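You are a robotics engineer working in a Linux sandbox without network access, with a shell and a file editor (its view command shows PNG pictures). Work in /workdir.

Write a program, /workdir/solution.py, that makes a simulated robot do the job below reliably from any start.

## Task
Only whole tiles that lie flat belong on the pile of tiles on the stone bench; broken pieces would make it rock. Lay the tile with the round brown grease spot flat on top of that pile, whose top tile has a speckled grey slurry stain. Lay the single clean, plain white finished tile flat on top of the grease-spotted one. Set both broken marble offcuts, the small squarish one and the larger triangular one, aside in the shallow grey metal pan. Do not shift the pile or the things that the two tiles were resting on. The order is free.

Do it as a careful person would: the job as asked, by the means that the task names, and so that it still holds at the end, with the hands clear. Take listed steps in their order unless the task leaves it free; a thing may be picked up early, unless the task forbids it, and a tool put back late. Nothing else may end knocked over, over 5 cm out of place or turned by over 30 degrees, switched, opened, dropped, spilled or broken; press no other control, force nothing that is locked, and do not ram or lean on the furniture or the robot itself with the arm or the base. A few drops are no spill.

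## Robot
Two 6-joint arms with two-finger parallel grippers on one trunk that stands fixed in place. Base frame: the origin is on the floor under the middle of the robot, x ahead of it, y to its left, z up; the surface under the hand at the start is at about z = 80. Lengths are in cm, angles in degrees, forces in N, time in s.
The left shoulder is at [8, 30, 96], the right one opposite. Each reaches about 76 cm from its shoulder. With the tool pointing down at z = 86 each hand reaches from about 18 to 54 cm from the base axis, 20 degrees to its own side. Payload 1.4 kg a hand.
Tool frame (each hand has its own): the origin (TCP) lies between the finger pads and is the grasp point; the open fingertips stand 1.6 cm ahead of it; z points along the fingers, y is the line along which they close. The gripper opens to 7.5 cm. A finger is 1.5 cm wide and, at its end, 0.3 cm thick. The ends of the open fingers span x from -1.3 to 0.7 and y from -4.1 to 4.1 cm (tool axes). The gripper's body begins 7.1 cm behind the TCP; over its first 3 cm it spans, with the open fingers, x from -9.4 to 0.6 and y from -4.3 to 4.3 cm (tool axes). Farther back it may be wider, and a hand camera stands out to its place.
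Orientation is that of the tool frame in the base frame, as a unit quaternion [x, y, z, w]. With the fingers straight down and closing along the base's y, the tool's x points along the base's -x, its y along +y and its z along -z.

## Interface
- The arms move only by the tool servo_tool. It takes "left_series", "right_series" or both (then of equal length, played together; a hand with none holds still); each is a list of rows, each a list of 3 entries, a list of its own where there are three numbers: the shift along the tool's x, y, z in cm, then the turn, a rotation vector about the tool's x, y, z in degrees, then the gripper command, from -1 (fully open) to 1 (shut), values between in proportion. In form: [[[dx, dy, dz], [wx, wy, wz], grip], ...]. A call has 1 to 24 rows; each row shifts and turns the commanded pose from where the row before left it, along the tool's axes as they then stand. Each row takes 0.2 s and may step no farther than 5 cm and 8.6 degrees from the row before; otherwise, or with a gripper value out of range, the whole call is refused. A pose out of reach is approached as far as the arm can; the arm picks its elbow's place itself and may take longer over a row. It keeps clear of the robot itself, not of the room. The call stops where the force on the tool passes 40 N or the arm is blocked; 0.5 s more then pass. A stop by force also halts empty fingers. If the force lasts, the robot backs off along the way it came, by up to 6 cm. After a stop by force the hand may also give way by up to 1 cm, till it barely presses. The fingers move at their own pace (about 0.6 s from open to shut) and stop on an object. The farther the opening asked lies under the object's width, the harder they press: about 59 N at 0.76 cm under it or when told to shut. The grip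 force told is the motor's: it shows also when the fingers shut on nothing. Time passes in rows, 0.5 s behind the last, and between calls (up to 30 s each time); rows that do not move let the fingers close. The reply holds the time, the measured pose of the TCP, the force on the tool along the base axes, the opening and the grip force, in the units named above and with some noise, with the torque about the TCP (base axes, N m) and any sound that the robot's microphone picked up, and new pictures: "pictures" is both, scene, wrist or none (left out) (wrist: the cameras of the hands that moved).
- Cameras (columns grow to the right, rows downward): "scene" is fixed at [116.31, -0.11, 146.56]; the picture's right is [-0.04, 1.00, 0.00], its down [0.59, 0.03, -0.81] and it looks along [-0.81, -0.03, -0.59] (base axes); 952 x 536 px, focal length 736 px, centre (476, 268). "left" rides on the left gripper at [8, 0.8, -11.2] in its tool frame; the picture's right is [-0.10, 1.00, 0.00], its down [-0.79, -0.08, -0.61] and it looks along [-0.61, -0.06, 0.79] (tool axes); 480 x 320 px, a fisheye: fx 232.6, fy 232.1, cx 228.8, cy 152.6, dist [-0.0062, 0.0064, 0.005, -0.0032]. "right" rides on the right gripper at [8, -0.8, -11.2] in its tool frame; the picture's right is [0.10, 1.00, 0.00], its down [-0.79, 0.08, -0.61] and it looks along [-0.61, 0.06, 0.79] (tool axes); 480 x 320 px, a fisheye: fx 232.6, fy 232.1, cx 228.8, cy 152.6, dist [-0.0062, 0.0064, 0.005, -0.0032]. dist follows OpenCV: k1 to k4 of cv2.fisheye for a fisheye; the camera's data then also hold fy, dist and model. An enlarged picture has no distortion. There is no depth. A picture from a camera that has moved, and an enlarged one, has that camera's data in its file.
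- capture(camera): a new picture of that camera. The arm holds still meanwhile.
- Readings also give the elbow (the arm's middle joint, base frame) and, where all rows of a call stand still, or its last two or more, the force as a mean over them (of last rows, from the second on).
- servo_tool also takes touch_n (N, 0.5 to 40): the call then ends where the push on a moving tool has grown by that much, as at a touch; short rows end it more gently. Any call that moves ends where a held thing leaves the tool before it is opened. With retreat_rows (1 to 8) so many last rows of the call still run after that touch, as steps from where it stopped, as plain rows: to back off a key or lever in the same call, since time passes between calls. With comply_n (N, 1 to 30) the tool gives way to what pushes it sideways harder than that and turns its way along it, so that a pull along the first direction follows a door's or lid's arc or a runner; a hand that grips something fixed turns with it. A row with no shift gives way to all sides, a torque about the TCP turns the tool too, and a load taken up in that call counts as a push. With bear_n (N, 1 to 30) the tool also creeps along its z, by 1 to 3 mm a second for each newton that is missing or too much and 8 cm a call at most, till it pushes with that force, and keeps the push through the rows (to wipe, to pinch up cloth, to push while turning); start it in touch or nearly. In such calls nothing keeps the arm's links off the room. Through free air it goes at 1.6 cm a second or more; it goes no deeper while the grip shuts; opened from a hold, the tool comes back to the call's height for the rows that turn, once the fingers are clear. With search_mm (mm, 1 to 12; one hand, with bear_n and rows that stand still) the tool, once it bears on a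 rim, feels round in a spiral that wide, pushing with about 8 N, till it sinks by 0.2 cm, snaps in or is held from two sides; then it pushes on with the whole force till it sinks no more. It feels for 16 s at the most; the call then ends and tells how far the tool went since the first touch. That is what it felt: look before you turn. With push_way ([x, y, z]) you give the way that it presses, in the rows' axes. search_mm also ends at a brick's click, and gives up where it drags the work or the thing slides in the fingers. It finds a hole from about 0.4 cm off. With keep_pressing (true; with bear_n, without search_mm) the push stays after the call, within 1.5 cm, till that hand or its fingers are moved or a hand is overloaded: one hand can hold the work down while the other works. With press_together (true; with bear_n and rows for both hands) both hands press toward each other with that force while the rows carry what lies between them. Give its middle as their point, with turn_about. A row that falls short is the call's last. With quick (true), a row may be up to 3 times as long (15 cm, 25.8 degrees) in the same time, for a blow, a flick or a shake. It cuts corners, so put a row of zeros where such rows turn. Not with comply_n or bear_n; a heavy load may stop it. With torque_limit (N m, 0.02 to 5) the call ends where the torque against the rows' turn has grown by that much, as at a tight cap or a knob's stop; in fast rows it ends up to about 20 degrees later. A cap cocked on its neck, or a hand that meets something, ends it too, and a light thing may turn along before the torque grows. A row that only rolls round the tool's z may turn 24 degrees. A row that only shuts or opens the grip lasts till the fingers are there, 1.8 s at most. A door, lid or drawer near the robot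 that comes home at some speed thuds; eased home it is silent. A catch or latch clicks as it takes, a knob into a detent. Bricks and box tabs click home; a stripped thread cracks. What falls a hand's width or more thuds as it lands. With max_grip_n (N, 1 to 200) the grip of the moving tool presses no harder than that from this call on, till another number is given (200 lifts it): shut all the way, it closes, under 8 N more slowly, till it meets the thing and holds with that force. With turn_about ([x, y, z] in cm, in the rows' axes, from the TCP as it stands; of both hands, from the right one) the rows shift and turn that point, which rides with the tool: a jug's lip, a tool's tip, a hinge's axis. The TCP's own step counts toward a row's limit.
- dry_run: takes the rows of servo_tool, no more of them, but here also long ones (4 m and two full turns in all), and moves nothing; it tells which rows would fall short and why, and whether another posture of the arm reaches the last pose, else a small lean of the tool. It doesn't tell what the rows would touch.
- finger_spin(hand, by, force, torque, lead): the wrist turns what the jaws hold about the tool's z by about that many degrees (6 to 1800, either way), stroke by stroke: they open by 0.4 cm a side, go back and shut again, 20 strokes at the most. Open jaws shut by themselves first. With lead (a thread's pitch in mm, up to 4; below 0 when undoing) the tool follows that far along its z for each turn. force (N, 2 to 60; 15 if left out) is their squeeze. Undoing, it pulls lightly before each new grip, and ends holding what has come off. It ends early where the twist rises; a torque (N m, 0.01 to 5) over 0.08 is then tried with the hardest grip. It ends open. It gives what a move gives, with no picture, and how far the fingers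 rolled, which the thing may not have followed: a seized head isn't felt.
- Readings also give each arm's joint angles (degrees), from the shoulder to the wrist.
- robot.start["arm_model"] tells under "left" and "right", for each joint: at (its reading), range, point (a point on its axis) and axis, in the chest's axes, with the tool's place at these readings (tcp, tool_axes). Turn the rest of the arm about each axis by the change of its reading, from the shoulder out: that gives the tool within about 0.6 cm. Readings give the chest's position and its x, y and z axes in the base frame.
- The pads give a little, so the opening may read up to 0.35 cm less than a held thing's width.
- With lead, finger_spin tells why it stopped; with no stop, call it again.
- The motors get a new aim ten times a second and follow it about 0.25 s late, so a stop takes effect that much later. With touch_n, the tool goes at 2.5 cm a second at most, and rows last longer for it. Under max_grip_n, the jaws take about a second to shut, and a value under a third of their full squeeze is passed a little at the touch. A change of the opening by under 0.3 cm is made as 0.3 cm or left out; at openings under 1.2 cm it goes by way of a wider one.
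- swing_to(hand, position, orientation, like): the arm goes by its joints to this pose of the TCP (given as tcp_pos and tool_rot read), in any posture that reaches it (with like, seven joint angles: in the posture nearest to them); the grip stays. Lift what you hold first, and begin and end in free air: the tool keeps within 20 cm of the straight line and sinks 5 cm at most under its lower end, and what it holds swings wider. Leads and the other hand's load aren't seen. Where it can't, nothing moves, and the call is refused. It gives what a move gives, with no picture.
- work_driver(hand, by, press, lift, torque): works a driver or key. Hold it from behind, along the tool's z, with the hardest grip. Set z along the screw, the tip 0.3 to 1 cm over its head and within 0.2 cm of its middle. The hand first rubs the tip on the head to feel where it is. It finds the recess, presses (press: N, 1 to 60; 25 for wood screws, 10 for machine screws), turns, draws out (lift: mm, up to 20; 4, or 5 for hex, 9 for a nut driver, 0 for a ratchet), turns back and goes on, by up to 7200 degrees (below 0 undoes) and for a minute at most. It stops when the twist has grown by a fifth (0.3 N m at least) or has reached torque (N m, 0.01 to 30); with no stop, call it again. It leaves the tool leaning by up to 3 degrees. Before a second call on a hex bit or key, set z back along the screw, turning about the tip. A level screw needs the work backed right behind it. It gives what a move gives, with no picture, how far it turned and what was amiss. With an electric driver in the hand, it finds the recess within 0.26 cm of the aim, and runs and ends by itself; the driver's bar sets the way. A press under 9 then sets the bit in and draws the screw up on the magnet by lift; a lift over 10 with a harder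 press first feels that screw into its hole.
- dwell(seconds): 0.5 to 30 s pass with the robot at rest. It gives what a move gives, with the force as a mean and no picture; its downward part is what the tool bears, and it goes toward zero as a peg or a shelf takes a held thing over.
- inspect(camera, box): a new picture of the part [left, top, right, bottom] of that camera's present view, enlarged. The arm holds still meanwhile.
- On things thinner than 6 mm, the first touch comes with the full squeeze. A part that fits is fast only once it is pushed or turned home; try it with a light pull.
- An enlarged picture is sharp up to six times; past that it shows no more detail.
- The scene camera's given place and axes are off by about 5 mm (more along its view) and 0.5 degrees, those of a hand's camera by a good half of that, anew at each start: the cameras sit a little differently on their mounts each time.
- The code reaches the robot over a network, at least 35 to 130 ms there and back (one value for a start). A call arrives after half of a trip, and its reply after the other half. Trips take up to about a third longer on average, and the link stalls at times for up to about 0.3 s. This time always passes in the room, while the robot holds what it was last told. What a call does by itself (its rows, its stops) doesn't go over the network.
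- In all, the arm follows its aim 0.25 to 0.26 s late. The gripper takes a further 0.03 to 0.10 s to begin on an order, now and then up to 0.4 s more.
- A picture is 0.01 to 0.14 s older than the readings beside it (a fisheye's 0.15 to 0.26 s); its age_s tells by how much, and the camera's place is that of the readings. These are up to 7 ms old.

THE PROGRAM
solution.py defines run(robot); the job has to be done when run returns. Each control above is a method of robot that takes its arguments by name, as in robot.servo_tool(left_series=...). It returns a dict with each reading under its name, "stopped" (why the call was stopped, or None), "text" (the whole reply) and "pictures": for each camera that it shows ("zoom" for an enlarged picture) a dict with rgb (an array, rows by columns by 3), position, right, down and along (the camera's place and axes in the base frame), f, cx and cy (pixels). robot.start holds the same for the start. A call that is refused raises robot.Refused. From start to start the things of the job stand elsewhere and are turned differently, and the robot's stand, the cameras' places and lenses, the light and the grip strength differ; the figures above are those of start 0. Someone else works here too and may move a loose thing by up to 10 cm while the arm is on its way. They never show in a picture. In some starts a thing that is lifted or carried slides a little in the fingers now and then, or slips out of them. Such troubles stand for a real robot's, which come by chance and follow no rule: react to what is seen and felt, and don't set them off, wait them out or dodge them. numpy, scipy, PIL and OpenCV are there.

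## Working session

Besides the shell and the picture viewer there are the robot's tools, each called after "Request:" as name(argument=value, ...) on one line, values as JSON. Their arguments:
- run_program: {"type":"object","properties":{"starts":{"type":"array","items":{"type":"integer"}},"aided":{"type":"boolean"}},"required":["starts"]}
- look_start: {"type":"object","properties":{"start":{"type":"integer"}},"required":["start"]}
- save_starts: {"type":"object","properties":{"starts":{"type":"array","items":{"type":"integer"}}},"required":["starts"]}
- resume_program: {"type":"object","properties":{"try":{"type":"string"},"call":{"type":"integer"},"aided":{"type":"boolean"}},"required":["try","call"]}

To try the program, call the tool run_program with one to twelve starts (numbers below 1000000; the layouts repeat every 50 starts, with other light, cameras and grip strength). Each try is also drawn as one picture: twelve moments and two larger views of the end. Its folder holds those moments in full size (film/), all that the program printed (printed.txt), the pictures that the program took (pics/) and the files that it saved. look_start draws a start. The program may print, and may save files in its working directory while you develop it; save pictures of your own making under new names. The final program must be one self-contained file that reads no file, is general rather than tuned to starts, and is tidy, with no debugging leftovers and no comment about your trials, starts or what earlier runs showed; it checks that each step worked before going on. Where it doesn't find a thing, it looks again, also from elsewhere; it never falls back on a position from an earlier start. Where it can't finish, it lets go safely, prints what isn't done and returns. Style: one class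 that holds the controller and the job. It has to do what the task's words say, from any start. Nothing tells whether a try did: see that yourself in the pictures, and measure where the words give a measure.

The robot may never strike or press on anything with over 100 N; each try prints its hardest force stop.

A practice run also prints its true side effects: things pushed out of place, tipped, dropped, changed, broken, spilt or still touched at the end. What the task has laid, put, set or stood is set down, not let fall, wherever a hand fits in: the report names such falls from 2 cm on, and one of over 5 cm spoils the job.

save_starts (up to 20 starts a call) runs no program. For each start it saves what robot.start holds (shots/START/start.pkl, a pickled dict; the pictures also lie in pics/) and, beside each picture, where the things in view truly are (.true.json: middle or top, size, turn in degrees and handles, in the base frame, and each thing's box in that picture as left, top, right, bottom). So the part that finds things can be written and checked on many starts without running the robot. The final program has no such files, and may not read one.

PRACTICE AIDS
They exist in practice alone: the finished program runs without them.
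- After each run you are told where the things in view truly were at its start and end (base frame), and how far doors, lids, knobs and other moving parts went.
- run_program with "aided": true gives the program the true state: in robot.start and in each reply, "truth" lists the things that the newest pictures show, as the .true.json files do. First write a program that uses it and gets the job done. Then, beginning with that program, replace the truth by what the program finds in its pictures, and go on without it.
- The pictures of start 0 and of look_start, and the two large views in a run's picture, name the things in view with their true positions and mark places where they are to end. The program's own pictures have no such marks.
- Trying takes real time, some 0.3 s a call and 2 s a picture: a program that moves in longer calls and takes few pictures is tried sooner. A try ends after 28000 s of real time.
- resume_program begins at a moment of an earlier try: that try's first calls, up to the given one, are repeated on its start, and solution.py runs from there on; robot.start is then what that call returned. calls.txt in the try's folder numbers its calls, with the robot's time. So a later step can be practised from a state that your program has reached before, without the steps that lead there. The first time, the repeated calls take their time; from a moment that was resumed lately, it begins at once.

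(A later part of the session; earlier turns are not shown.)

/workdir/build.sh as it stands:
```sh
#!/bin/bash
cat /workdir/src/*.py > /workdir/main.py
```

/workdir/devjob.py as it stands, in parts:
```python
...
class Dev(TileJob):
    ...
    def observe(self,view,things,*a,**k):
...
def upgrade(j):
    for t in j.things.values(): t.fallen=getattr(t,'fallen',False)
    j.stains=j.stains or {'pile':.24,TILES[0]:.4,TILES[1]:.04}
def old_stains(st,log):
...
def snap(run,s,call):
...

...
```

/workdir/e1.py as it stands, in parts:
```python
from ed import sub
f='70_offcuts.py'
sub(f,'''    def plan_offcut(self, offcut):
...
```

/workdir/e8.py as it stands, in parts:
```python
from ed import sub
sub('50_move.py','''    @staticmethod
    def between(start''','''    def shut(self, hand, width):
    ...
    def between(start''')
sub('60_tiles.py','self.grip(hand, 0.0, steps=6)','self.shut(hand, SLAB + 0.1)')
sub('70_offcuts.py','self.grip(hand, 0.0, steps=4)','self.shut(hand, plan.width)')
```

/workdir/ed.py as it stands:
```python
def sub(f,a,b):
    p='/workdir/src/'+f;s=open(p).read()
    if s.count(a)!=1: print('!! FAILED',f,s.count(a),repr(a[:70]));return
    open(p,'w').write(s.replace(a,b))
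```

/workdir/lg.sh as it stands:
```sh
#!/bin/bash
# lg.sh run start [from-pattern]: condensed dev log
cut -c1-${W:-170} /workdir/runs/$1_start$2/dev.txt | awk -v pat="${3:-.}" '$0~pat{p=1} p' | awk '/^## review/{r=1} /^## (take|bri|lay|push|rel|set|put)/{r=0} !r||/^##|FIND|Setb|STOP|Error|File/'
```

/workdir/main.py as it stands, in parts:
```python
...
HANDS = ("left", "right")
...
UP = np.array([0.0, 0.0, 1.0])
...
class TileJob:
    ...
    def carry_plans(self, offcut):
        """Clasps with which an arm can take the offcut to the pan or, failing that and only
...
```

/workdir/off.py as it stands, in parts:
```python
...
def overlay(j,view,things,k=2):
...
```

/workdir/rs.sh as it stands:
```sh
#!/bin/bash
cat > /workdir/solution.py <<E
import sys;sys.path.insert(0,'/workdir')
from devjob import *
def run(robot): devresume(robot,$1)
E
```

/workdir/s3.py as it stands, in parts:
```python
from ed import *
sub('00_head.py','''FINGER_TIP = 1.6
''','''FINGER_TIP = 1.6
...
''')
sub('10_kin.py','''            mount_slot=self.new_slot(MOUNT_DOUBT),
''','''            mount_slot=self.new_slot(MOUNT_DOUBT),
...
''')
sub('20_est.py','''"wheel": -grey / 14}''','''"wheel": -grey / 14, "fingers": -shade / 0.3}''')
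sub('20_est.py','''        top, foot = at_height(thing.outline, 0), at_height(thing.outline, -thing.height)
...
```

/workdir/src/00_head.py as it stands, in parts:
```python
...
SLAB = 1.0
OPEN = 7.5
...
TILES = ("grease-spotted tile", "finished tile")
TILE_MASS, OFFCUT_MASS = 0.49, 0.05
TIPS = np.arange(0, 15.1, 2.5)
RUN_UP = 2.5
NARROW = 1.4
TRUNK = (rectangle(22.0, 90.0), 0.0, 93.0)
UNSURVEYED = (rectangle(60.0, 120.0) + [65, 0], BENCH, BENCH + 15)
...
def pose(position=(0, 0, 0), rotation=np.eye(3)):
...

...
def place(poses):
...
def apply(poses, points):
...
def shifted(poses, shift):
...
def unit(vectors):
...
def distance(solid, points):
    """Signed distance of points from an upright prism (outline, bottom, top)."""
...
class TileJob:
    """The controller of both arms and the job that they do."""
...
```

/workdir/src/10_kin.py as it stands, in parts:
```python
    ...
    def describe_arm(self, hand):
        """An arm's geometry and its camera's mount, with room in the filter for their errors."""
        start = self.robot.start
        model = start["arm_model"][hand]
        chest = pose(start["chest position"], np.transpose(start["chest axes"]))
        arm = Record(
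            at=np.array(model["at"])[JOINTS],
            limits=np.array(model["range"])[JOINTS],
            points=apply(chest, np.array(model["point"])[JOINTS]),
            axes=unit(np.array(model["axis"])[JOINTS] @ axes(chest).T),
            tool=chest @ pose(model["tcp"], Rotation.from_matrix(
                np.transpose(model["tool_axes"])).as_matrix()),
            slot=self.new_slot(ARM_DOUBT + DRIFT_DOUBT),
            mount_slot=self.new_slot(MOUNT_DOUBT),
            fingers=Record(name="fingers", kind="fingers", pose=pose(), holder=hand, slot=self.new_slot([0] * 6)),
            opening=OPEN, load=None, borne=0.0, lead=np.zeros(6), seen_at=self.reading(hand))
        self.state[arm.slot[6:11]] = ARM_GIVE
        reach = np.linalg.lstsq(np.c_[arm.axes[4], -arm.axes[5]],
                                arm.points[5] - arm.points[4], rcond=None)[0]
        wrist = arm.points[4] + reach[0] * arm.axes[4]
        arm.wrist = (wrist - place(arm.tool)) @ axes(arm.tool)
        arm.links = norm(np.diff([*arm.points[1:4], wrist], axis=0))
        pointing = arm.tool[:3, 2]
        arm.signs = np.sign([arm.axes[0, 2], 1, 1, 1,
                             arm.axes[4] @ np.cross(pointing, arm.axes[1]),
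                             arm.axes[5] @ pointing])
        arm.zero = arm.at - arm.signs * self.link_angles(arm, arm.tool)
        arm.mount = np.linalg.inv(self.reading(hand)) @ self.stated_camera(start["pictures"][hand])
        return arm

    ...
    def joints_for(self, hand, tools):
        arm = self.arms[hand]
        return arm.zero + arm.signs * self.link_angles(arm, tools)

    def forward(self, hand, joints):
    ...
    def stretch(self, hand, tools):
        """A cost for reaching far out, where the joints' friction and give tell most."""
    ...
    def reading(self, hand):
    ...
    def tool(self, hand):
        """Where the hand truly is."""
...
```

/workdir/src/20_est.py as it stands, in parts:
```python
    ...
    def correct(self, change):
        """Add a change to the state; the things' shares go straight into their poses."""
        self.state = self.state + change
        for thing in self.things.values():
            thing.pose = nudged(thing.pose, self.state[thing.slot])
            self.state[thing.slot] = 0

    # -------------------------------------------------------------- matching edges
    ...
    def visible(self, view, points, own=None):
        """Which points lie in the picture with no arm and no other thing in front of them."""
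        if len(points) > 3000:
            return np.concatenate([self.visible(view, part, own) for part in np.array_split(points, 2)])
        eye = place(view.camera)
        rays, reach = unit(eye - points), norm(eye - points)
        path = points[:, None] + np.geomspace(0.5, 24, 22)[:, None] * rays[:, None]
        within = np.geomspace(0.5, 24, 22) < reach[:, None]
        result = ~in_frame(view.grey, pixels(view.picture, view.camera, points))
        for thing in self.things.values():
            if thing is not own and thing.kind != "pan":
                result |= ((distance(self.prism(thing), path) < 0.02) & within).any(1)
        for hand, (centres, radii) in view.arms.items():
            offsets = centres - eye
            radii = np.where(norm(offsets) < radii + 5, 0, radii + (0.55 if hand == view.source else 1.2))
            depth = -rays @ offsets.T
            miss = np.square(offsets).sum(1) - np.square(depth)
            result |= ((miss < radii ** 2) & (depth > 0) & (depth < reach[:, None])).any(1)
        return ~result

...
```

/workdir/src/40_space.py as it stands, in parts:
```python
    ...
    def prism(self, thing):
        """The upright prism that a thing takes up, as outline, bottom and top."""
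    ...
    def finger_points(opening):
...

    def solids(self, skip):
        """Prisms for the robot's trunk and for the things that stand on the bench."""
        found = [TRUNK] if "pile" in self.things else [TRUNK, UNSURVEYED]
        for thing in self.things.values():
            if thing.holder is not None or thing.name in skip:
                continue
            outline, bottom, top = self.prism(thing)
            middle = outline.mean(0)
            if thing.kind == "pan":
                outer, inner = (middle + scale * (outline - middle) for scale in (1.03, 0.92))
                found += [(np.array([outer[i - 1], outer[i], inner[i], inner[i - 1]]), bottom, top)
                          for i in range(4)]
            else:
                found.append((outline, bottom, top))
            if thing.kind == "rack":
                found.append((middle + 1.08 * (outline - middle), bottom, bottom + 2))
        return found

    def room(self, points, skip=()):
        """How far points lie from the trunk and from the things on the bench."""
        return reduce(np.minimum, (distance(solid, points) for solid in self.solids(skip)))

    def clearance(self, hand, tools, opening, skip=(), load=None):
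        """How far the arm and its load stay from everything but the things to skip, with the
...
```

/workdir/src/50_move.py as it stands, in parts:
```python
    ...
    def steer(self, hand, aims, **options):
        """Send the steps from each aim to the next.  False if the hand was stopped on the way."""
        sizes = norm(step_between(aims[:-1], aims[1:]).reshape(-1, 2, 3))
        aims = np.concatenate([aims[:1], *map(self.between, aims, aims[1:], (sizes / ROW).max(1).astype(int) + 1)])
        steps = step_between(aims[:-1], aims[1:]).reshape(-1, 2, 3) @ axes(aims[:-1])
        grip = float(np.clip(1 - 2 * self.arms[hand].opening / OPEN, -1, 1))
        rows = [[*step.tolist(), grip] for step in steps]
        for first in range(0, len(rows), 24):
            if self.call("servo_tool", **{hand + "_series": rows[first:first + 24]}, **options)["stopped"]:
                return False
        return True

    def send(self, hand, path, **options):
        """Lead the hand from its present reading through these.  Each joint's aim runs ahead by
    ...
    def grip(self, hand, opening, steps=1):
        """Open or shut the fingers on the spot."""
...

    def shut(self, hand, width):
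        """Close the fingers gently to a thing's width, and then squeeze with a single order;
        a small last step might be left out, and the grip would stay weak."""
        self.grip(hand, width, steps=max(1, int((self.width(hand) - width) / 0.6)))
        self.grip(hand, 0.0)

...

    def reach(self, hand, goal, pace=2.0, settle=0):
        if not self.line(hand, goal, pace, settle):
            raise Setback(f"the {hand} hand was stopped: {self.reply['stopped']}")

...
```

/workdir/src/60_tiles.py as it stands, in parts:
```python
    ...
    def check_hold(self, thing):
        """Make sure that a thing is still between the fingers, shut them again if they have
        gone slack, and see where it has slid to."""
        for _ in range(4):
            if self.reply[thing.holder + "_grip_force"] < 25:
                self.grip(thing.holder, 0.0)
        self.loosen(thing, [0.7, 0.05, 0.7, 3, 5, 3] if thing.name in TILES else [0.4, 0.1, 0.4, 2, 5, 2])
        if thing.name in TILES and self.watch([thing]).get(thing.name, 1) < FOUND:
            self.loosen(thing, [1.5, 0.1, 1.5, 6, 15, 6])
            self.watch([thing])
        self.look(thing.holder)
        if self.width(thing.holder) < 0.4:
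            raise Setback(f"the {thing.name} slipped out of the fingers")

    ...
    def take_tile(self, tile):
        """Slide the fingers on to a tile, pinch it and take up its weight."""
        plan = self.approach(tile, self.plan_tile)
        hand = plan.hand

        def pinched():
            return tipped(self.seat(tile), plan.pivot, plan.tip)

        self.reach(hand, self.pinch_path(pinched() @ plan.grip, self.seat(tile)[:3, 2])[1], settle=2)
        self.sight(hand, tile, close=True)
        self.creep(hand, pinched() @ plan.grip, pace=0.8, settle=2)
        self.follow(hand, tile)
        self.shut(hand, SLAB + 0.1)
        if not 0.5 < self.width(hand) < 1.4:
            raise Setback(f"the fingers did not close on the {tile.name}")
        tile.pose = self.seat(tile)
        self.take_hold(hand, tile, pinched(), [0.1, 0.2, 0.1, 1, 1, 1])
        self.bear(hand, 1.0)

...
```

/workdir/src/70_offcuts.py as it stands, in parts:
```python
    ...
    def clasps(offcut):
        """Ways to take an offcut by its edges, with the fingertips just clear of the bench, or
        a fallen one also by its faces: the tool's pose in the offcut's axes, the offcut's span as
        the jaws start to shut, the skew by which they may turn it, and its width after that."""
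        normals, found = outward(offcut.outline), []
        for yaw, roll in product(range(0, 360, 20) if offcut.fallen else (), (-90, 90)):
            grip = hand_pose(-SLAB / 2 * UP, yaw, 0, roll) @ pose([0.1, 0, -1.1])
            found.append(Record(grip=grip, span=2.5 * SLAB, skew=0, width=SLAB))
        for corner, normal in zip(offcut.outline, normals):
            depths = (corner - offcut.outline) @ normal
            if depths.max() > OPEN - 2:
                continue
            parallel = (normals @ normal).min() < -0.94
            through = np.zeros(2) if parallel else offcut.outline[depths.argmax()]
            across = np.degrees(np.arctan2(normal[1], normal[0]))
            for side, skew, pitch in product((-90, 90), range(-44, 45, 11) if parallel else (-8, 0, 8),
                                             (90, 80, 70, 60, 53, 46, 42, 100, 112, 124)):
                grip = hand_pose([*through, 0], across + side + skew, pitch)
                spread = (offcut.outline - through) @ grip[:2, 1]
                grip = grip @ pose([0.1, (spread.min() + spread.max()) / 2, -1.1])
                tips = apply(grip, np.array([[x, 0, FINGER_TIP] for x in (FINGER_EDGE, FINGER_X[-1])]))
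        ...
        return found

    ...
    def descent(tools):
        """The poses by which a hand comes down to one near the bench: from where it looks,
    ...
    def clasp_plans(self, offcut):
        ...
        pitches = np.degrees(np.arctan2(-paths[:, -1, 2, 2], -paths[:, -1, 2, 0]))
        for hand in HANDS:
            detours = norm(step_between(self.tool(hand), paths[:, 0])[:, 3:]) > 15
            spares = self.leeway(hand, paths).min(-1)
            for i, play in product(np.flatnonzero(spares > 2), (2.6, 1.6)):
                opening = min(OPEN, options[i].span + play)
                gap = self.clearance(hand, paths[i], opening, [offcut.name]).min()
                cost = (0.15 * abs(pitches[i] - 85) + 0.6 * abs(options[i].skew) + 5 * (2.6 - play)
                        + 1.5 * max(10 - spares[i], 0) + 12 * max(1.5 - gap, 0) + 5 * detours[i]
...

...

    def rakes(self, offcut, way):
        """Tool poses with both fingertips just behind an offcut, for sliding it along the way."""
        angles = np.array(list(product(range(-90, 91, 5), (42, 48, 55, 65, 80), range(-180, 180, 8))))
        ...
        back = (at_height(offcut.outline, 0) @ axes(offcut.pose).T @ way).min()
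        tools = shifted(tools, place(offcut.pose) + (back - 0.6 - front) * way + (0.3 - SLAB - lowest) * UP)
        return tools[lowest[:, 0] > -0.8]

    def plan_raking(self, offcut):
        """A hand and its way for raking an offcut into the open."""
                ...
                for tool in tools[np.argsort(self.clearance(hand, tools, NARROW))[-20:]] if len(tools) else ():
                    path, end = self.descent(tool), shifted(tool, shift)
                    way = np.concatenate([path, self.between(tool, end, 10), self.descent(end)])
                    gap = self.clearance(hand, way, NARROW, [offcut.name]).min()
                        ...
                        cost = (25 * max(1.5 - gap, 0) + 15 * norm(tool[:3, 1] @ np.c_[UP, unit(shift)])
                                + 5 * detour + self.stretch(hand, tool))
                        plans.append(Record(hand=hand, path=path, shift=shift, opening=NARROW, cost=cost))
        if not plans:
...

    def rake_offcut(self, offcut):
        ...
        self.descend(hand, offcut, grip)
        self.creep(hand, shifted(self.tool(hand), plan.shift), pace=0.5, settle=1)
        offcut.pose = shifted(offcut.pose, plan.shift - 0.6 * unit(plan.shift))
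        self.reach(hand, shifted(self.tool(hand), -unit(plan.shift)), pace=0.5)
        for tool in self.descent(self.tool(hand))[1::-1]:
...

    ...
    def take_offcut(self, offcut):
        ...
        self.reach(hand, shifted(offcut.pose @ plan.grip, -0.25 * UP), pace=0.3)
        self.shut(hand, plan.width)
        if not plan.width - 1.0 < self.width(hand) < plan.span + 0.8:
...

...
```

View /workdir/p1.png

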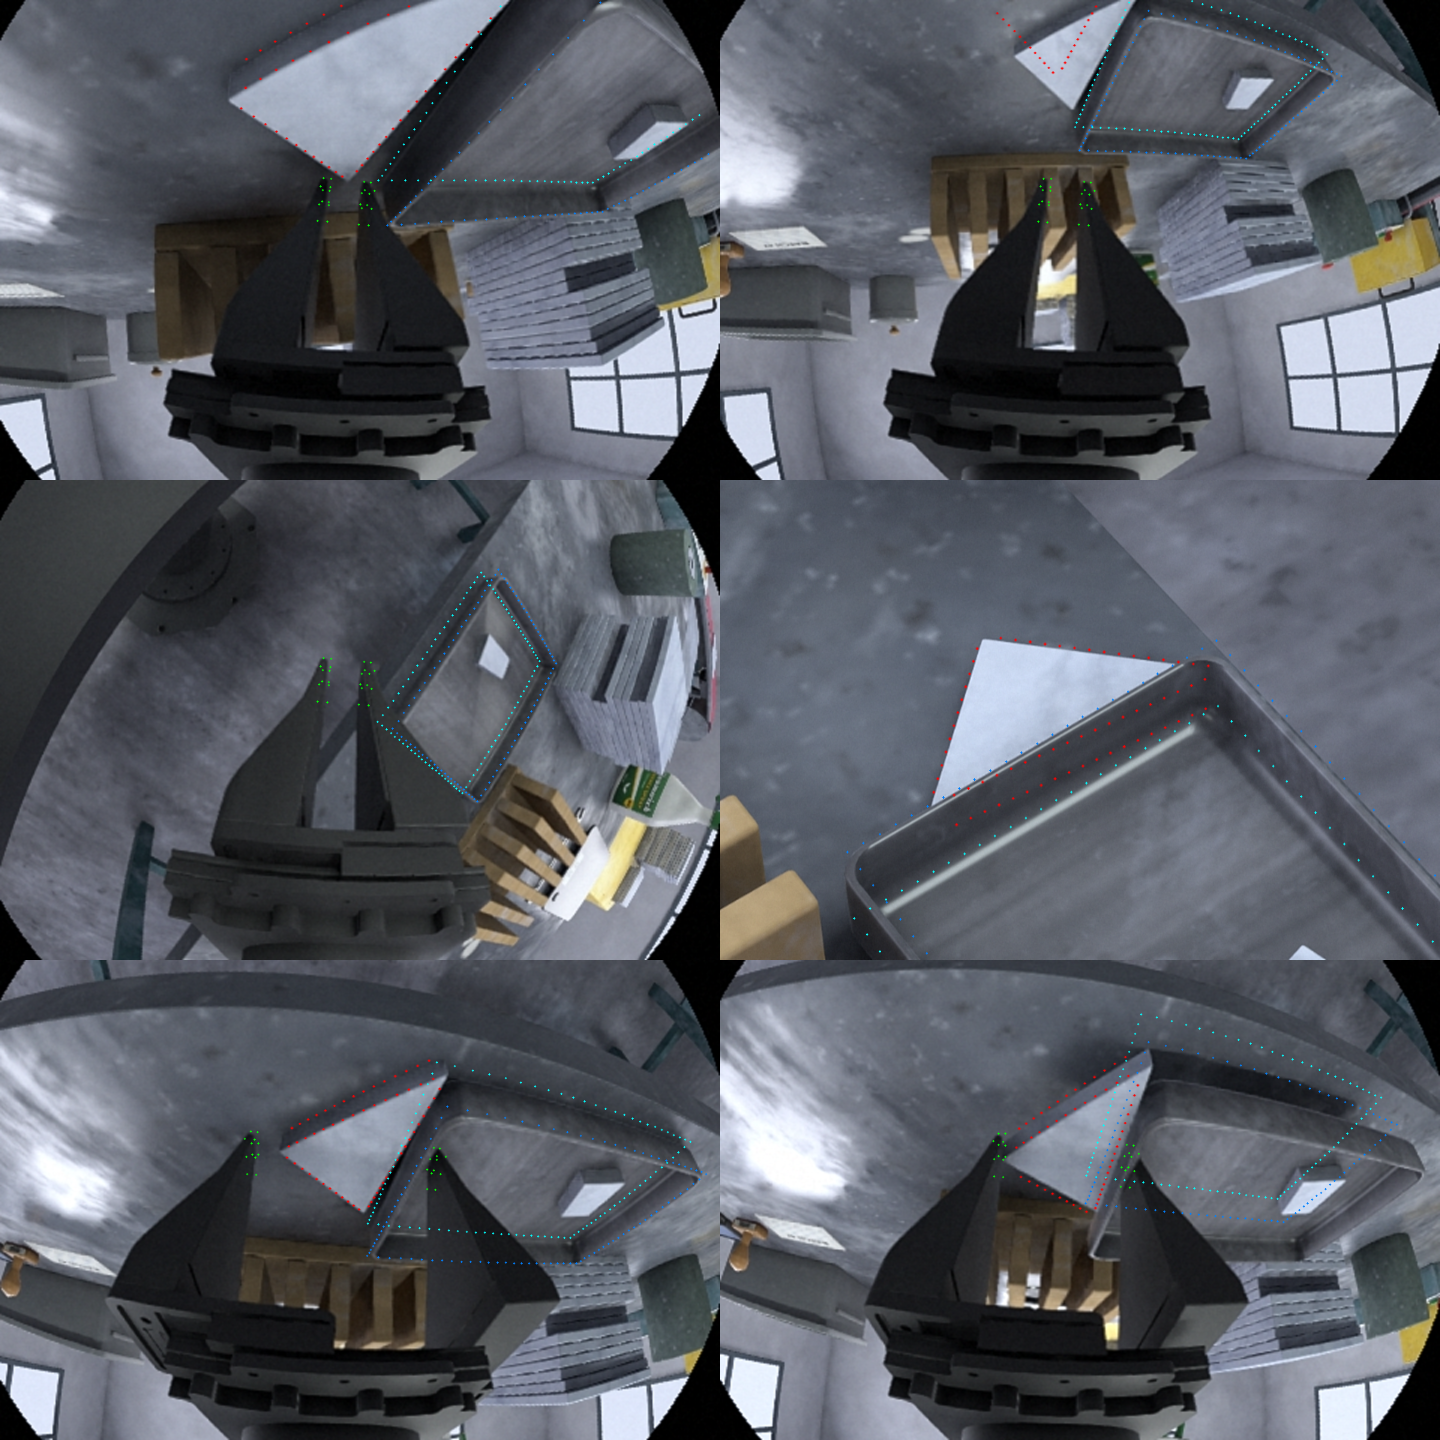

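```bash
cd /workdir; cat > s7.py <<'E'
from ed import *
# squeeze
sub('00_head.py','''TILE_MASS, OFFCUT_MASS = 0.49, 0.05
''','''TILE_MASS, OFFCUT_MASS = 0.49, 0.05
TILE_SQUEEZE, OFFCUT_SQUEEZE = 200, 28
''')
sub('10_kin.py','''            opening=OPEN, load=None, borne=0.0,''','''            opening=OPEN, squeeze=TILE_SQUEEZE, load=None, borne=0.0,''')
sub('10_kin.py',''' lead=np.zeros(6), seen_at=self.reading(hand))''','''
            lead=np.zeros(6), seen_at=self.reading(hand))''')
sub('50_move.py','''        rows = [[*step.tolist(), grip] for step in steps]
''','''        rows = [[*step.tolist(), grip] for step in steps]
        options["max_grip_n"] = self.arms[hand].squeeze
''')
sub('50_move.py','''    def shut(self, hand, width):''','''    def shut(self, hand, width, squeeze):''')
sub('50_move.py','''        self.grip(hand, width, steps=max(1''','''        self.arms[hand].squeeze = squeeze
        self.grip(hand, width, steps=max(1''')
sub('60_tiles.py','''self.shut(hand, SLAB + 0.1)''','''self.shut(hand, SLAB + 0.1, TILE_SQUEEZE)''')
sub('60_tiles.py','''"_grip_force"] < 25:''','''"_grip_force"] < min(25, self.arms[thing.holder].squeeze / 2):''')
sub('70_offcuts.py','''self.shut(hand, plan.width)''','''self.shut(hand, plan.width, OFFCUT_SQUEEZE)''')
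sub('70_offcuts.py','''grip = grip @ pose([0.1, (spread''','''grip = grip @ pose([0.25, (spread''')
# nothing between the jaws
sub('70_offcuts.py','''                gap = self.clearance(hand, paths[i], opening, [offcut.name]).min()
''','''                gap = min(self.clearance(hand, paths[i], opening, [offcut.name]).min(),
                          self.clearance(hand, paths[i, -1], options[i].span, [offcut.name]) + 0.5)
''')
# the pan's walls hide things
sub('40_space.py','''    def solids(self, skip):
        """Prisms for the robot's trunk and for the things that stand on the bench."""
        found = [TRUNK] if "pile" in self.things else [TRUNK, UNSURVEYED]
        for thing in self.things.values():
            if thing.holder is not None or thing.name in skip:
                continue
            outline, bottom, top = self.prism(thing)
            middle = outline.mean(0)
            if thing.kind == "pan":
                outer, inner = (middle + scale * (outline - middle) for scale in (1.03, 0.92))
                found += [(np.array([outer[i - 1], outer[i], inner[i], inner[i - 1]]), bottom, top)
                          for i in range(4)]
            else:
                found.append((outline, bottom, top))
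            if thing.kind == "rack":
                found.append((middle + 1.08 * (outline - middle), bottom, bottom + 2))
        return found

    def room(self, points, skip=()):
        """How far points lie from the trunk and from the things on the bench."""
        return reduce(np.minimum, (distance(solid, points) for solid in self.solids(skip)))
''','''    def solids(self, thing):
        """The prisms of which a thing is made: a pan has four walls, a rack a wider foot."""
        outline, bottom, top = whole = self.prism(thing)
        middle = outline.mean(0)
        if thing.kind == "pan":
            outer, inner = (middle + scale * (outline - middle) for scale in (1.03, 0.92))
            return [(np.array([outer[i - 1], outer[i], inner[i], inner[i - 1]]), bottom, top) for i in range(4)]
        if thing.kind == "rack":
            return [whole, (middle + 1.08 * (outline - middle), bottom, bottom + 2)]
        return [whole]

    def room(self, points, skip=()):
        """How far points lie from the robot's trunk and from the things on the bench."""
        solids = [TRUNK] if "pile" in self.things else [TRUNK, UNSURVEYED]
        for thing in self.things.values():
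            if thing.holder is None and thing.name not in skip:
                solids += self.solids(thing)
        return reduce(np.minimum, (distance(solid, points) for solid in solids))
''')
sub('20_est.py','''        for thing in self.things.values():
            if thing is not own and thing.kind != "pan":
                result |= ((distance(self.prism(thing), path) < 0.02) & within).any(1)
''','''        solids = [self.prism(thing) for thing in self.things.values() if thing is not own and thing.kind != "pan"]
        if own and "pan" in self.things:
            solids += self.solids(self.things["pan"])
        for solid in solids:
            result |= ((distance(solid, path) < 0.02) & within).any(1)
''')
sub('20_est.py','''        """Which points lie in the picture with no arm and no other thing in front of them."""''',
'''        """Which points lie in the picture with no arm and no other thing in front of them.
        The pan's low walls count only for points on a known thing, their own."""''')
# rake stroke
sub('70_offcuts.py','''    def plan_raking(self, offcut):''','''    def run_up(self, offcut, tool, way):
        """How far raking fingers go before they meet the offcut; a corner may pass between them."""
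        runs = np.arange(0, 5, 0.2)
        fingers = apply(tool, self.finger_points(NARROW)) + runs[:, None, None] * way
        return runs[(distance(self.prism(offcut), fingers).min(1) < 0.1).argmax()]

    def plan_raking(self, offcut):''')
sub('70_offcuts.py','''                    path, end = self.descent(tool), shifted(tool, shift)
''','''                    stroke = shift + self.run_up(offcut, tool, unit(shift)) * unit(shift)
                    path, end = self.descent(tool), shifted(tool, stroke)
''')
sub('70_offcuts.py','''Record(hand=hand, path=path, shift=shift, opening=NARROW, cost=cost))''','''Record(hand=hand, path=path, shift=shift, stroke=stroke,
                                            opening=NARROW, cost=cost))''')
sub('70_offcuts.py','''shifted(self.tool(hand), plan.shift), pace=0.5, settle=1)
        offcut.pose = shifted(offcut.pose, plan.shift - 0.6 * unit(plan.shift))
        self.reach(hand, shifted(self.tool(hand), -unit(plan.shift)), pace=0.5)''','''shifted(self.tool(hand), plan.stroke), pace=0.5, settle=1)
        offcut.pose = shifted(offcut.pose, plan.shift)
        self.reach(hand, shifted(self.tool(hand), -unit(plan.shift)), pace=0.5)''')
E
python s7.py; ./build.sh; grep -n "options" src/50_move.py | head -20
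python - <<'E'
s=open('/workdir/devjob.py').read()
s=s.replace("    j.stains=j.stains or","    for a in j.arms.values(): a.squeeze=getattr(a,'squeeze',200)\n    j.stains=j.stains or")
open('/workdir/devjob.py','w').write(s)
E
grep -n "Setback\|^## \|FIND" runs/044_start236/dev.txt | head -40; sed -n 255,266p runs/044_start236/calls.txt | cut -c1-100
```

```text
8:    def steer(self, hand, aims, **options):
15:        options["max_grip_n"] = self.arms[hand].squeeze
17:            if self.call("servo_tool", **{hand + "_series": rows[first:first + 24]}, **options)["stopped"]:
21:    def send(self, hand, path, **options):
29:        return self.steer(hand, self.to_command(hand, path, np.array(leads)), **options)
55:    def line(self, hand, goal, pace=2.0, settle=0, **options):
63:            if not self.send(hand, self.between(self.reading(hand), goal, count), **options):
87:            options = [shifted(tool, rise * UP - back * tool[:3, 2])
89:            return [[]] + [[joints(option)] for option in options if self.leeway(hand, option) > 0]
135:FIND pan 32 9 True [-1.   -0.25  0.  ]/0.0
136:FIND triangular offcut 32 9 True [0.3 1.1 0. ]/2.0
137:FIND small offcut 32 9 True [-0.4  0.5  0. ]/-1.0
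139:## bring 34 t=27 ['triangular offcut']
140:## take_offcut 34 t=27 ['triangular offcut']
166:Setback: the right hand was stopped: stopped in row 7 (right hand): the held thing left the tool; the commanded pose is now the measured one
167:## review 59 t=80 []
214:FIND pan 86 9 True [-0.75  0.25  0.  ]/0.0
215:FIND triangular offcut 86 9 True [-0.   0.9  0. ]/3.0
216:## bring 86 t=108 ['small offcut']
217:## take_offcut 86 t=108 ['small offcut']
245:FIND confirm pan 112 True [-0.55  0.25  0.  ]/0.0
246:## set_offcut_down 112 t=144 ['small offcut']
258:## bring 126 t=158 ['grease-spotted tile']
259:## take_tile 126 t=158 ['grease-spotted tile']
278:## lay_tile 148 t=191 ['grease-spotted tile']
293:## release_tile 162 t=203 ['grease-spotted tile', np.float64(91.8084221621822), np.float64(0.0)]
308:## push_tile 176 t=217 ['grease-spotted tile']
328:## bring 194 t=240 ['finished tile']
329:## take_tile 194 t=240 ['finished tile']
345:## lay_tile 216 t=271 ['finished tile']
362:## release_tile 234 t=286 ['finished tile', np.float64(92.77200304492183), np.float64(0.0)]
377:## push_tile 248 t=300 ['finished tile']
396:## bring 263 t=316 ['triangular offcut']
397:## rake_offcut 263 t=316 ['triangular offcut']
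431:FIND triangular offcut 292 1 True [0.4 1.  0. ]/0.0
432:## take_offcut 292 t=351 ['triangular offcut']
433:Setback: no way to take the triangular offcut to the pan
434:## review 293 t=353 []
481:FIND pan 320 9 True [-0.5   0.25  0.  ]/0.0
482:## bring 320 t=380 ['triangular offcut']
483:## rake_offcut 320 t=380 ['triangular offcut']
490:Setback: the triangular offcut is not where it was
491:## review 325 t=398 []
537:FIND pan 352 9 True [-0.5   0.25  0.  ]/0.0
538:## bring 352 t=424 ['triangular offcut']
539:## rake_offcut 352 t=424 ['triangular offcut']
546:Setback: the triangular offcut is not where it was
547:## review 357 t=442 []
593:FIND pan 384 9 True [-0.5  0.   0. ]/0.0
255 307.3 s capture
256 308.6 s servo_tool
257 309.8 s servo_tool
258 311.1 s servo_tool
259 312.7 s servo_tool
260 313.5 s servo_tool
261 314.6 s servo_tool
262 315.8 s servo_tool
263 315.8 s inspect
264 322.9 s servo_tool
265 323.7 s servo_tool
266 326.6 s servo_tool
```

```bash
cd /workdir; cat > s8.py <<'E'
from ed import *
sub('50_move.py','def steer(self, hand, aims, **options):','def steer(self, hand, aims):')
sub('50_move.py','''        grip = float(np.clip(1 - 2 * self.arms[hand].opening / OPEN, -1, 1))
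''','''        arm = self.arms[hand]
        grip = float(np.clip(1 - 2 * arm.opening / OPEN, -1, 1))
''')
sub('50_move.py','''        options["max_grip_n"] = self.arms[hand].squeeze
''','')
sub('50_move.py','rows[first:first + 24]}, **options)','rows[first:first + 24]}, max_grip_n=arm.squeeze)')
sub('50_move.py','def send(self, hand, path, **options):','def send(self, hand, path):')
sub('50_move.py','np.array(leads)), **options)','np.array(leads)))')
sub('50_move.py','pace=2.0, settle=0, **options):','pace=2.0, settle=0):')
sub('50_move.py','goal, count), **options):','goal, count)):')
E
python s8.py; ./build.sh; cat > s9.py <<'E'
from devjob import *
j,v=snap(44,236,263);t=j.things['triangular offcut']
t0=time.time();print(len(j.carry_plans(t)));p=j.plan_raking(t);print(p.hand,p.shift,p.stroke,p.cost,place(p.path[-1]),time.time()-t0)
j,v=snap(44,236,384);t=j.things['triangular offcut']
t0=time.time();print(len(j.carry_plans(t)));p=j.plan_raking(t);print(p.hand,p.shift,p.stroke,p.cost,place(p.path[-1]),time.time()-t0)
j,v=snap(44,236,324);t=j.things['triangular offcut'];print(TileJob.observe(j,v,[t]))
E
timeout 300 python s9.py; ./rs.sh "44,236,263"
```

```text
0
right [-4.76 -0.89  0.  ] [-6.53 -1.22  0.  ] 30.404667773400632 [ 46.27 -14.32  82.14] 4.617525577545166
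0
right [ 4.27 -1.57  0.  ] [ 4.27 -1.57  0.  ] 37.87775903266005 [ 27.11 -10.72  82.21] 10.774290561676025
{'triangular offcut': np.float64(1.0)}
```

```bash
cd /workdir; cat > s8.py <<'E'
from ed import *
sub('70_offcuts.py','return tools[lowest[:, 0] > -0.8]','return tools[(lowest[:, 0] > -0.8) & (front[:, 0] < 3)]')
E
python s8.py; ./build.sh; timeout 300 python s9.py
```

```text
0
right [-4.76 -0.89  0.  ] [-6.53 -1.22  0.  ] 30.404667773400632 [ 46.27 -14.32  82.14] 3.7970340251922607
0Traceback (most recent call last):
  File "/workdir/s9.py", line 5, in <module>
    t0=time.time();print(len(j.carry_plans(t)));p=j.plan_raking(t);print(p.hand,p.shift,p.stroke,p.cost,place(p.path[-1]),time.time()-t0)
                                                  ~~~~~~~~~~~~~^^^
  File "/workdir/main.py", line 1783, in plan_raking
    raise Setback(f"no way to rake the {offcut.name} into the open")
main.Setback: no way to rake the triangular offcut into the open
```

Request:
resume_program(try="044_start236", call=263, aided=true)

```text
start 236: the program ran to its end; ended at 457 s after 123 calls; force stops 0; side effects: none; picture: runs/045_start236/film.png
truly, at the start (base frame, cm): grease-spotted tile middle [58.5, -10.2, 87.5], turned 90.0 degrees; slurry-stained tile middle [59.0, 10.0, 90.5], turned 90.0 degrees; finished tile middle [56.4, 32.5, 93.0], turned 90.0 degrees; marble offcut middle [39.6, 12.1, 80.5], turned -149.0 degrees; settling pan middle [42.0, -4.0, 81.1], turned 180.0 degrees; marble offcut middle [39.7, -23.9, 80.5], turned 160.0 degrees; drying rack middle [59.0, -15.0, 83.5], turned 90.0 degrees; spare polishing wheel middle [56.5, 32.9, 86.2], turned 90.0 degrees; batch card middle [68.0, -48.0, 80.1], turned -90.0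 degrees; raw tile middle [59.0, 10.0, 88.5], turned 90.0 degrees; raw tile middle [59.0, 10.0, 89.5], turned 90.0 degrees; raw tile middle [59.0, 10.0, 87.5], turned 90.0 degrees; raw tile middle [59.0, 10.0, 84.5], turned 90.0 degrees; raw tile middle [59.0, 10.0, 83.5], turned 90.0 degrees; raw tile middle [59.0, 10.0, 82.5], turned 90.0 degrees; raw tile middle [59.0, 10.0, 81.5], turned 90.0 degrees
truly, at the end (base frame, cm): grease-spotted tile middle [58.8, 9.9, 91.4], turned 90.0 degrees; slurry-stained tile middle [59.2, 10.0, 90.4], turned 90.0 degrees; finished tile middle [58.3, 9.6, 92.4], turned 89.0 degrees; marble offcut middle [40.5, -1.5, 80.9], turned -176.0 degrees; settling pan middle [42.0, -4.0, 81.1], turned 180.0 degrees; marble offcut middle [42.7, -6.1, 80.9], turned 95.0 degrees; spare polishing wheel middle [56.5, 32.9, 86.3], turned 90.0 degrees; batch card middle [68.0, -48.0, 80.1], turned -90.0 degrees
Setback: the triangular offcut did not come along
Done.
END calls 386 t=457 cpu 27
```

```bash
cd /workdir; W=175 ./lg.sh 045 236 | grep -v "^ obs.* \(pile\|grea\|fini\|rack\|whee\)" | head -70
```

```text
## bring 263 t=316 ['finished tile']
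## bring 264 t=316 ['triangular offcut']
## rake_offcut 264 t=316 ['triangular offcut']
 reach left call 266 [ 30.  44. 102.] miss [-0.22 -0.06 -0.14 -0.27 -0.12  0.22] F [4.4, 1.8, 2.3] w 7.5
 reach right call 268 [ 43.44 -15.63  90.64] miss [-0.05  0.02 -0.23 -0.    0.2   0.17] F [-3.3, -1.4, 0.8] w 1.38
 obs 269 r d0.0 smal 0.97 [-0.34  0.4  -0.06]/0.3
 obs 269 r d0.0 tria 1.00 [ 0.02  0.97 -0.01]/0.6
 reach right call 270 [ 46.33 -14.38  86.12] miss [ 0.11  0.02  0.02 -0.15 -0.16 -0.25] F [-5.9, -1.8, -0.9] w 1.38
 obs 271 r d0.1 smal 1.00 [-0.35  0.39 -0.07]/0.3
 obs 271 r d0.0 tria 1.00 [ 0.02  0.95 -0.03]/0.5
 reach right call 274 [ 46.34 -14.4   84.1 ] miss [-0.1   0.03 -0.09 -0.02  0.09  0.11] F [-2.9, -2.7, 0.8] w 1.38
 obs 275 r d0.0 smal 1.00 [-0.34  0.39 -0.08]/0.3
 obs 275 r d0.0 tria 1.00 [ 0.02  0.95 -0.03]/0.4
 reach right call 278 [ 46.33 -14.42  82.1 ] miss [-0.08  0.01 -0.09  0.    0.06 -0.03] F [-3.1, -1.5, -1.1] w 1.38
 obs 279 r d0.0 smal 0.97 [-0.34  0.39 -0.09]/0.3
 obs 279 r d0.0 tria 1.00 [ 0.01  0.95 -0.02]/0.4
 reach right call 280 [ 46.33 -14.42  82.11] miss [ 0.09 -0.03 -0.01 -0.12  0.06 -0.05] F [-0.5, -0.7, -1.4] w 1.38
 reach right call 281 [ 45.1  -14.69  82.1 ] miss [-0.1   0.29  0.02 -0.15 -0.14  0.07] F [5.2, 1.3, -1.9] w 1.38
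 reach right call 282 [ 43.78 -14.92  82.1 ] miss [ 0.29  0.04  0.2   0.25 -0.49  0.02] F [6.3, 1.8, -1.8] w 1.38
 reach right call 283 [ 42.47 -15.16  82.1 ] miss [ 0.34  0.    0.22  0.46 -0.98  0.15] F [5.6, 2.1, -1.9] w 1.4
 reach right call 284 [ 41.15 -15.4   82.1 ] miss [ 0.15 -0.06  0.11  0.07 -0.26 -0.24] F [0.1, -2.1, -0.8] w 1.4
 reach right call 286 [ 39.83 -15.63  82.1 ] miss [ 0.09 -0.09  0.07  0.14 -0.18 -0.09] F [4.9, 2.1, 0.3] w 1.4
 reach right call 287 [ 40.9  -15.55  82.16] miss [-0.75 -0.01 -0.4  -0.46  1.42  0.14] F [-4.7, -1.9, 3.5] w 1.38
 reach right call 289 [ 40.15 -15.56  85.76] miss [-0.02 -0.01  0.06  0.1   0.03  0.15] F [-0.1, -0.5, -2.8] w 1.38
 reach right call 291 [ 37.39 -16.85  90.34] miss [ 0.04  0.03  0.16  0.11 -0.17 -0.11] F [1.0, 2.0, -1.7] w 1.38
FIND triangular offcut 292 1 False False
Setback: the triangular offcut did not come along
## review 293 t=354 []
FIND pan 320 9 True [-0.5   0.25  0.  ]/0.0
FIND triangular offcut 320 9 True [0.2 0.8 0. ]/0.0
## bring 320 t=381 ['triangular offcut']
## take_offcut 320 t=381 ['triangular offcut']
 reach right call 322 [ 37.44 -16.9   91.24] miss [ 0.03 -0.04 -0.08 -0.14  0.16  0.14] F [-5.7, -2.4, -1.0] w 6.53
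 obs 323 r d0.2 smal 1.00 [-0.22  0.38 -0.09]/0.3
 obs 323 r d0.0 tria 1.00 [0.15 0.89 0.03]/-0.4
 reach right call 325 [ 36.45 -16.61  86.15] miss [ 0.04 -0.09 -0.1  -0.07 -0.19 -0.27] F [-1.0, -0.9, 1.3] w 6.53
 obs 326 r d0.1 smal 0.91 [-0.22  0.36 -0.09]/0.3
 obs 326 r d0.0 tria 1.00 [0.14 0.91 0.02]/-0.5
 reach right call 329 [ 36.44 -16.59  84.14] miss [ 0.01 -0.01 -0.03 -0.17  0.07 -0.04] F [-1.2, -0.1, -0.4] w 6.53
 obs 330 r d0.0 smal 1.00 [-0.22  0.36 -0.09]/0.2
 obs 330 r d0.0 tria 1.00 [0.14 0.91 0.02]/-0.6
 reach right call 331 [ 36.43 -16.59  82.14] miss [ 0.07  0.02 -0.01  0.14 -0.28  0.07] F [4.6, 1.9, 0.4] w 6.53
 obs 332 r d0.1 smal 0.97 [-0.22  0.36 -0.1 ]/0.2
 obs 332 r d0.0 tria 1.00 [0.12 0.9  0.02]/-0.6
 reach right call 334 [ 36.42 -16.6   82.14] miss [-0.   -0.03  0.03 -0.03  0.09  0.02] F [-6.2, -0.2, 1.2] w 6.53
 reach right call 335 [ 36.42 -16.6   81.59] miss [ 0.17  0.09  0.14  0.26 -0.4   0.  ] F [-0.2, 0.2, 0.8] w 6.53
 grip right call 337 4.889999999506061 -> 4.92 0.0 moved [-0.07 -0.05 -0.09 -0.09  0.24  0.01] F [-2.9, -0.1, 1.2]
 grip right call 338 0.0 -> 4.85 29.4 moved [-0.01 -0.01 -0.   -0.11  0.01  0.01] F [-2.6, -1.2, 2.2]
 reach right call 340 [ 36.51 -16.57  85.62] miss [ 0.03  0.13  0.07  0.1  -0.27  0.1 ] F [1.3, 0.6, -2.0] w 4.85
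 obs 341 r d0.1 smal 0.97 [-0.23  0.37 -0.09]/0.2
 obs 341 r d0.0 tria 1.00 [0.18 0.92 0.04]/-0.5
 reach right call 343 [42.36 -6.59 85.9 ] miss [-0.02 -0.13  0.04 -0.22 -0.02 -0.2 ] F [-4.1, -2.3, -1.0] w 4.83
 obs 344 r d0.1 smal 1.00 [-0.22  0.37 -0.09]/0.2
 obs 344 r d0.0 tria 1.00 [ 0.63  0.12 -0.12]/-0.0 tilt 0.2/1
FIND confirm pan 345 True [-0.3   0.25  0.  ]/0.0
## set_offcut_down 345 t=412 ['triangular offcut']
 reach right call 347 [42.54 -6.54 85.88] miss [-0.01 -0.   -0.16 -0.11  0.08  0.02] F [1.4, -0.2, -1.0] w 4.83
 reach right call 349 [42.54 -6.54 83.88] miss [ 0.06 -0.12 -0.   -0.1  -0.06 -0.07] F [0.9, 0.7, 1.6] w 4.83
 reach right call 350 [42.54 -6.54 81.88] miss [ 0.01  0.1   0.05  0.04  0.12 -0.06] F [-0.3, -0.6, 0.6] w 4.83
 grip right call 352 6.23 -> 6.22 0.1 moved [ 0.03  0.03 -0.01  0.17 -0.15 -0.01] F [1.2, -0.4, 2.5]
 reach right call 353 [42.54 -6.54 85.88] miss [-0.02  0.02 -0.12  0.25 -0.06 -0.07] F [3.4, 1.5, -2.7] w 6.22
 reach right call 355 [42.68 -7.5  91.3 ] miss [-0.02  0.03 -0.06  0.04  0.12  0.02] F [2.6, 0.3, 0.0] w 6.22
 obs 356 r d0.1 smal 1.00 [-0.22  0.37 -0.09]/0.2
 obs 356 r d0.1 tria 0.98 [ 0.6   0.13 -0.16]/-0.1
## review 356 t=423 []
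FIND pan 385 9 True [-0.75  0.5   0.  ]/0.0
```

```bash
cd /workdir; cat > s8.py <<'E'
from ed import *
sub('70_offcuts.py','''    def rakes(self, offcut, way):
        """Tool poses with both fingertips just behind an offcut, for sliding it along the way."""''',
'''    def rakes(self, offcut, way, aside):
        """Tool poses with both fingertips just behind an offcut, and so far to one side of its
        middle, for sliding it along the way."""''')
sub('70_offcuts.py','''        tools = shifted(tools, place(offcut.pose) + (back - 0.6 - front) * way + (0.3 - SLAB - lowest) * UP)
''','''        middle = place(offcut.pose) + aside * np.cross(UP, way)
        tools = shifted(tools, middle + (back - 0.6 - front) * way + (0.3 - SLAB - lowest) * UP)
''')
sub('70_offcuts.py','''            for hand in HANDS:
                tools = self.rakes(offcut, unit(shift))
''','''            for hand, aside in product(HANDS, (0, -0.8, 0.8)):
                tools = self.rakes(offcut, unit(shift), aside)
''')
sub('70_offcuts.py','''+ 5 * detour + self.stretch(hand, tool))''','''+ 5 * detour + 30 * abs(aside) + self.stretch(hand, tool))''')
E
python s8.py; ./build.sh; timeout 300 python s9.py; ./rs.sh "44,236,384"
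```

```text
0
right [-4.76 -0.89  0.  ] [-6.53 -1.22  0.  ] 30.404667773400632 [ 46.27 -14.32  82.14] 11.409972429275513
0
right [ 4.27 -1.57  0.  ] [ 6.52 -2.4   0.  ] 69.72040546547603 [ 31.95 -13.24  82.11] 29.65022325515747
{'triangular offcut': np.float64(1.0)}
```

Request:
resume_program(try="044_start236", call=384, aided=true)

```text
start 236: the program ran to its end; ended at 928 s after 228 calls; force stops 0; side effects: marble offcut was let fall 3 cm into its place; picture: runs/046_start236/film.png
truly, at the start (base frame, cm): grease-spotted tile middle [58.5, -10.2, 87.5], turned 90.0 degrees; slurry-stained tile middle [59.0, 10.0, 90.5], turned 90.0 degrees; finished tile middle [56.4, 32.5, 93.0], turned 90.0 degrees; marble offcut middle [39.6, 12.1, 80.5], turned -149.0 degrees; settling pan middle [42.0, -4.0, 81.1], turned 180.0 degrees; marble offcut middle [39.7, -23.9, 80.5], turned 160.0 degrees; drying rack middle [59.0, -15.0, 83.5], turned 90.0 degrees; spare polishing wheel middle [56.5, 32.9, 86.2], turned 90.0 degrees; batch card middle [68.0, -48.0, 80.1], turned -90.0 degrees; raw tile middle [59.0, 10.0, 88.5], turned 90.0 degrees; raw tile middle [59.0, 10.0, 89.5], turned 90.0 degrees; raw tile middle [59.0, 10.0, 87.5], turned 90.0 degrees; raw tile middle [59.0, 10.0, 84.5], turned 90.0 degrees; raw tile middle [59.0, 10.0, 83.5], turned 90.0 degrees; raw tile middle [59.0, 10.0, 82.5], turned 90.0 degrees; raw tile middle [59.0, 10.0, 81.5], turned 90.0 degrees
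truly, at the end (base frame, cm): grease-spotted tile middle [58.8, 9.9, 91.4], turned 90.0 degrees; slurry-stained tile middle [59.2, 10.0, 90.4], turned 90.0 degrees; finished tile middle [58.3, 9.6, 92.4], turned 89.0 degrees; marble offcut middle [40.5, -1.5, 80.9], turned -176.0 degrees; settling pan middle [42.0, -4.0, 81.1], turned 180.0 degrees; marble offcut middle [39.6, -15.4, 80.5], turned 174.0 degrees; spare polishing wheel middle [56.5, 32.9, 86.3], turned 90.0 degrees; batch card middle [68.0, -48.0, 80.1], turned -90.0 degrees; drying rack middle [59.0, -15.0, 83.5], turned 90.0 degrees; rubber stamp middle [69.0, -59.0, 83.9], turned -90.0 degrees
Setback: no way to take the triangular offcut to the pan
Setback: no way to take the triangular offcut to the pan
Setback: no way to take the triangular offcut to the pan
Setback: no way to take the triangular offcut to the pan
Not done: triangular offcut
END calls 612 t=928 cpu 260
```

```bash
cd /workdir; W=175 ./lg.sh 046 236 | grep -v "^ obs.* \(pile\|grea\|fini\|rack\|whee\|smal\)" | head -40; cat > s10.py <<'E'
from devjob import *
def show(run,s,call):
    j,v=snap(run,s,call)
    t=j.things['triangular offcut'];hand=v.source
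    im=overlay(j,v,[t],2)
    return cv2.resize(im,(720,480))
ims=[show(*map(int,a.split(','))) for a in sys.argv[1:]]
while len(ims)%2: ims.append(0*ims[0])
cv2.imwrite('p1.png',np.vstack([np.hstack(ims[i:i+2]) for i in range(0,len(ims),2)]))
E
```

```text
## bring 384 t=470 ['triangular offcut']
## rake_offcut 384 t=470 ['triangular offcut']
 reach right call 386 [ 28.11 -14.64  89.79] miss [-0.24  0.17 -0.35 -0.5   0.57  0.25] F [1.0, -2.2, 3.0] w 1.38
 obs 387 r d0.1 tria 0.98 [ 0.11  0.99 -0.01]/0.4
 reach right call 389 [ 31.93 -13.21  86.1 ] miss [ 0.04 -0.04 -0.03 -0.05 -0.18 -0.28] F [1.4, -0.2, -2.3] w 1.38
 obs 390 r d0.0 tria 0.80 [ 0.1   0.99 -0.  ]/0.4
 reach right call 393 [ 31.92 -13.2   84.11] miss [ 0.09  0.13  1.13  0.23 -0.27  0.1 ] F [0.7, -0.7, 3.0] w 1.38
 obs 394 r d0.0 tria 0.94 [ 0.1   0.99 -0.  ]/0.3
 reach right call 398 [ 31.93 -13.18  82.11] miss [ 0.08  0.12  3.18  0.26 -0.31  0.12] F [0.6, -0.2, 1.5] w 1.38
 obs 399 r d0.0 tria 0.91 [ 0.1   1.   -0.01]/0.3
 reach right call 401 [ 31.93 -13.18  82.11] miss [ 0.07  0.12  3.17  0.22 -0.29  0.13] F [0.6, -0.9, 2.2] w 1.38
 reach right call 402 [ 33.3  -13.55  85.28] miss [-0.18  0.11 -0.09 -0.15  0.64  0.27] F [-2.6, -0.3, 0.0] w 1.38
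 reach right call 403 [ 34.61 -14.03  85.28] miss [ 0.05 -0.    0.06  0.17 -0.49  0.05] F [-4.3, -0.7, 0.5] w 1.38
 reach right call 404 [ 35.92 -14.51  85.28] miss [ 0.1   0.03 -0.02  0.   -0.06  0.02] F [-4.2, -0.3, 0.8] w 1.38
 reach right call 405 [ 37.23 -15.    85.28] miss [ 0.13  0.08  0.21  0.2  -0.18 -0.07] F [-4.0, 0.2, -0.3] w 1.38
 reach right call 407 [ 38.53 -15.48  85.28] miss [ 0.08  0.03  0.17 -0.35 -0.07  0.2 ] F [-2.9, -1.9, -2.8] w 1.38
 reach right call 408 [ 37.68 -15.11  85.45] miss [ 0.04 -0.19  0.08 -0.03 -0.37 -0.05] F [4.8, 1.4, -1.8] w 1.38
 reach right call 410 [ 37.72 -15.3   89.53] miss [ 0.06  0.07  0.13 -0.02  0.06  0.13] F [-2.0, -2.0, -1.7] w 1.38
 reach right call 412 [ 33.84 -16.7   93.17] miss [-0.18 -0.01 -0.31 -0.25  0.47 -0.02] F [-0.6, -0.3, 0.6] w 1.38
FIND triangular offcut 413 1 True [0.4 0.8 0. ]/0.0
## take_offcut 413 t=551 ['triangular offcut']
Setback: no way to take the triangular offcut to the pan
## review 414 t=553 []
FIND pan 441 9 True [-0.5   0.25  0.  ]/0.0
## bring 441 t=581 ['triangular offcut']
## rake_offcut 441 t=581 ['triangular offcut']
 reach right call 443 [ 29.09 -15.43  90.29] miss [-0.27  0.01 -0.08  0.15  0.43  0.08] F [1.4, -0.7, -0.7] w 1.38
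 obs 444 r d0.0 tria 1.00 [ 0.15  1.   -0.01]/0.3
 reach right call 446 [ 31.98 -13.14  86.11] miss [ 0.05 -0.03  0.13  0.18 -0.33 -0.22] F [3.6, 3.7, -2.0] w 1.38
 obs 447 r d0.0 tria 0.80 [0.16 1.   0.  ]/0.4
 reach right call 450 [ 31.98 -13.15  84.12] miss [-0.18 -0.09  0.76 -0.23  0.47  0.04] F [0.2, -0.3, 2.6] w 1.38
 obs 451 r d0.0 tria 1.00 [0.15 1.   0.  ]/0.3
 reach right call 455 [ 31.98 -13.14  82.11] miss [-0.25 -0.05  2.89  0.    0.38  0.2 ] F [-0.1, 0.3, 1.1] w 1.38
 obs 456 r d0.0 tria 1.00 [0.15 1.01 0.  ]/0.2
 reach right call 458 [ 31.98 -13.13  82.11] miss [-0.24 -0.04  2.89 -0.02  0.5   0.3 ] F [0.2, 1.0, 1.6] w 1.38
 reach right call 459 [ 33.04 -13.66  85.  ] miss [-0.03  0.02 -0.06  0.28  0.11  0.35] F [-3.6, -0.5, 0.6] w 1.38
 reach right call 460 [ 34.33 -14.15  85.  ] miss [ 0.15  0.07  0.23 -0.1  -0.21  0.12] F [-4.8, -2.0, 0.3] w 1.38
 reach right call 461 [ 35.63 -14.64  85.  ] miss [-0.06 -0.23 -0.07  0.09  0.22 -0.15] F [-2.7, 0.1, 0.8] w 1.38
 reach right call 462 [ 36.93 -15.13  85.  ] miss [ 0.09  0.05  0.07  0.14  0.09 -0.18] F [-5.8, -0.2, 0.8] w 1.38
 reach right call 463 [ 38.23 -15.62  85.  ] miss [ 0.06 -0.02 -0.01 -0.15 -0.05  0.29] F [-0.5, -0.5, 0.9] w 1.38
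```

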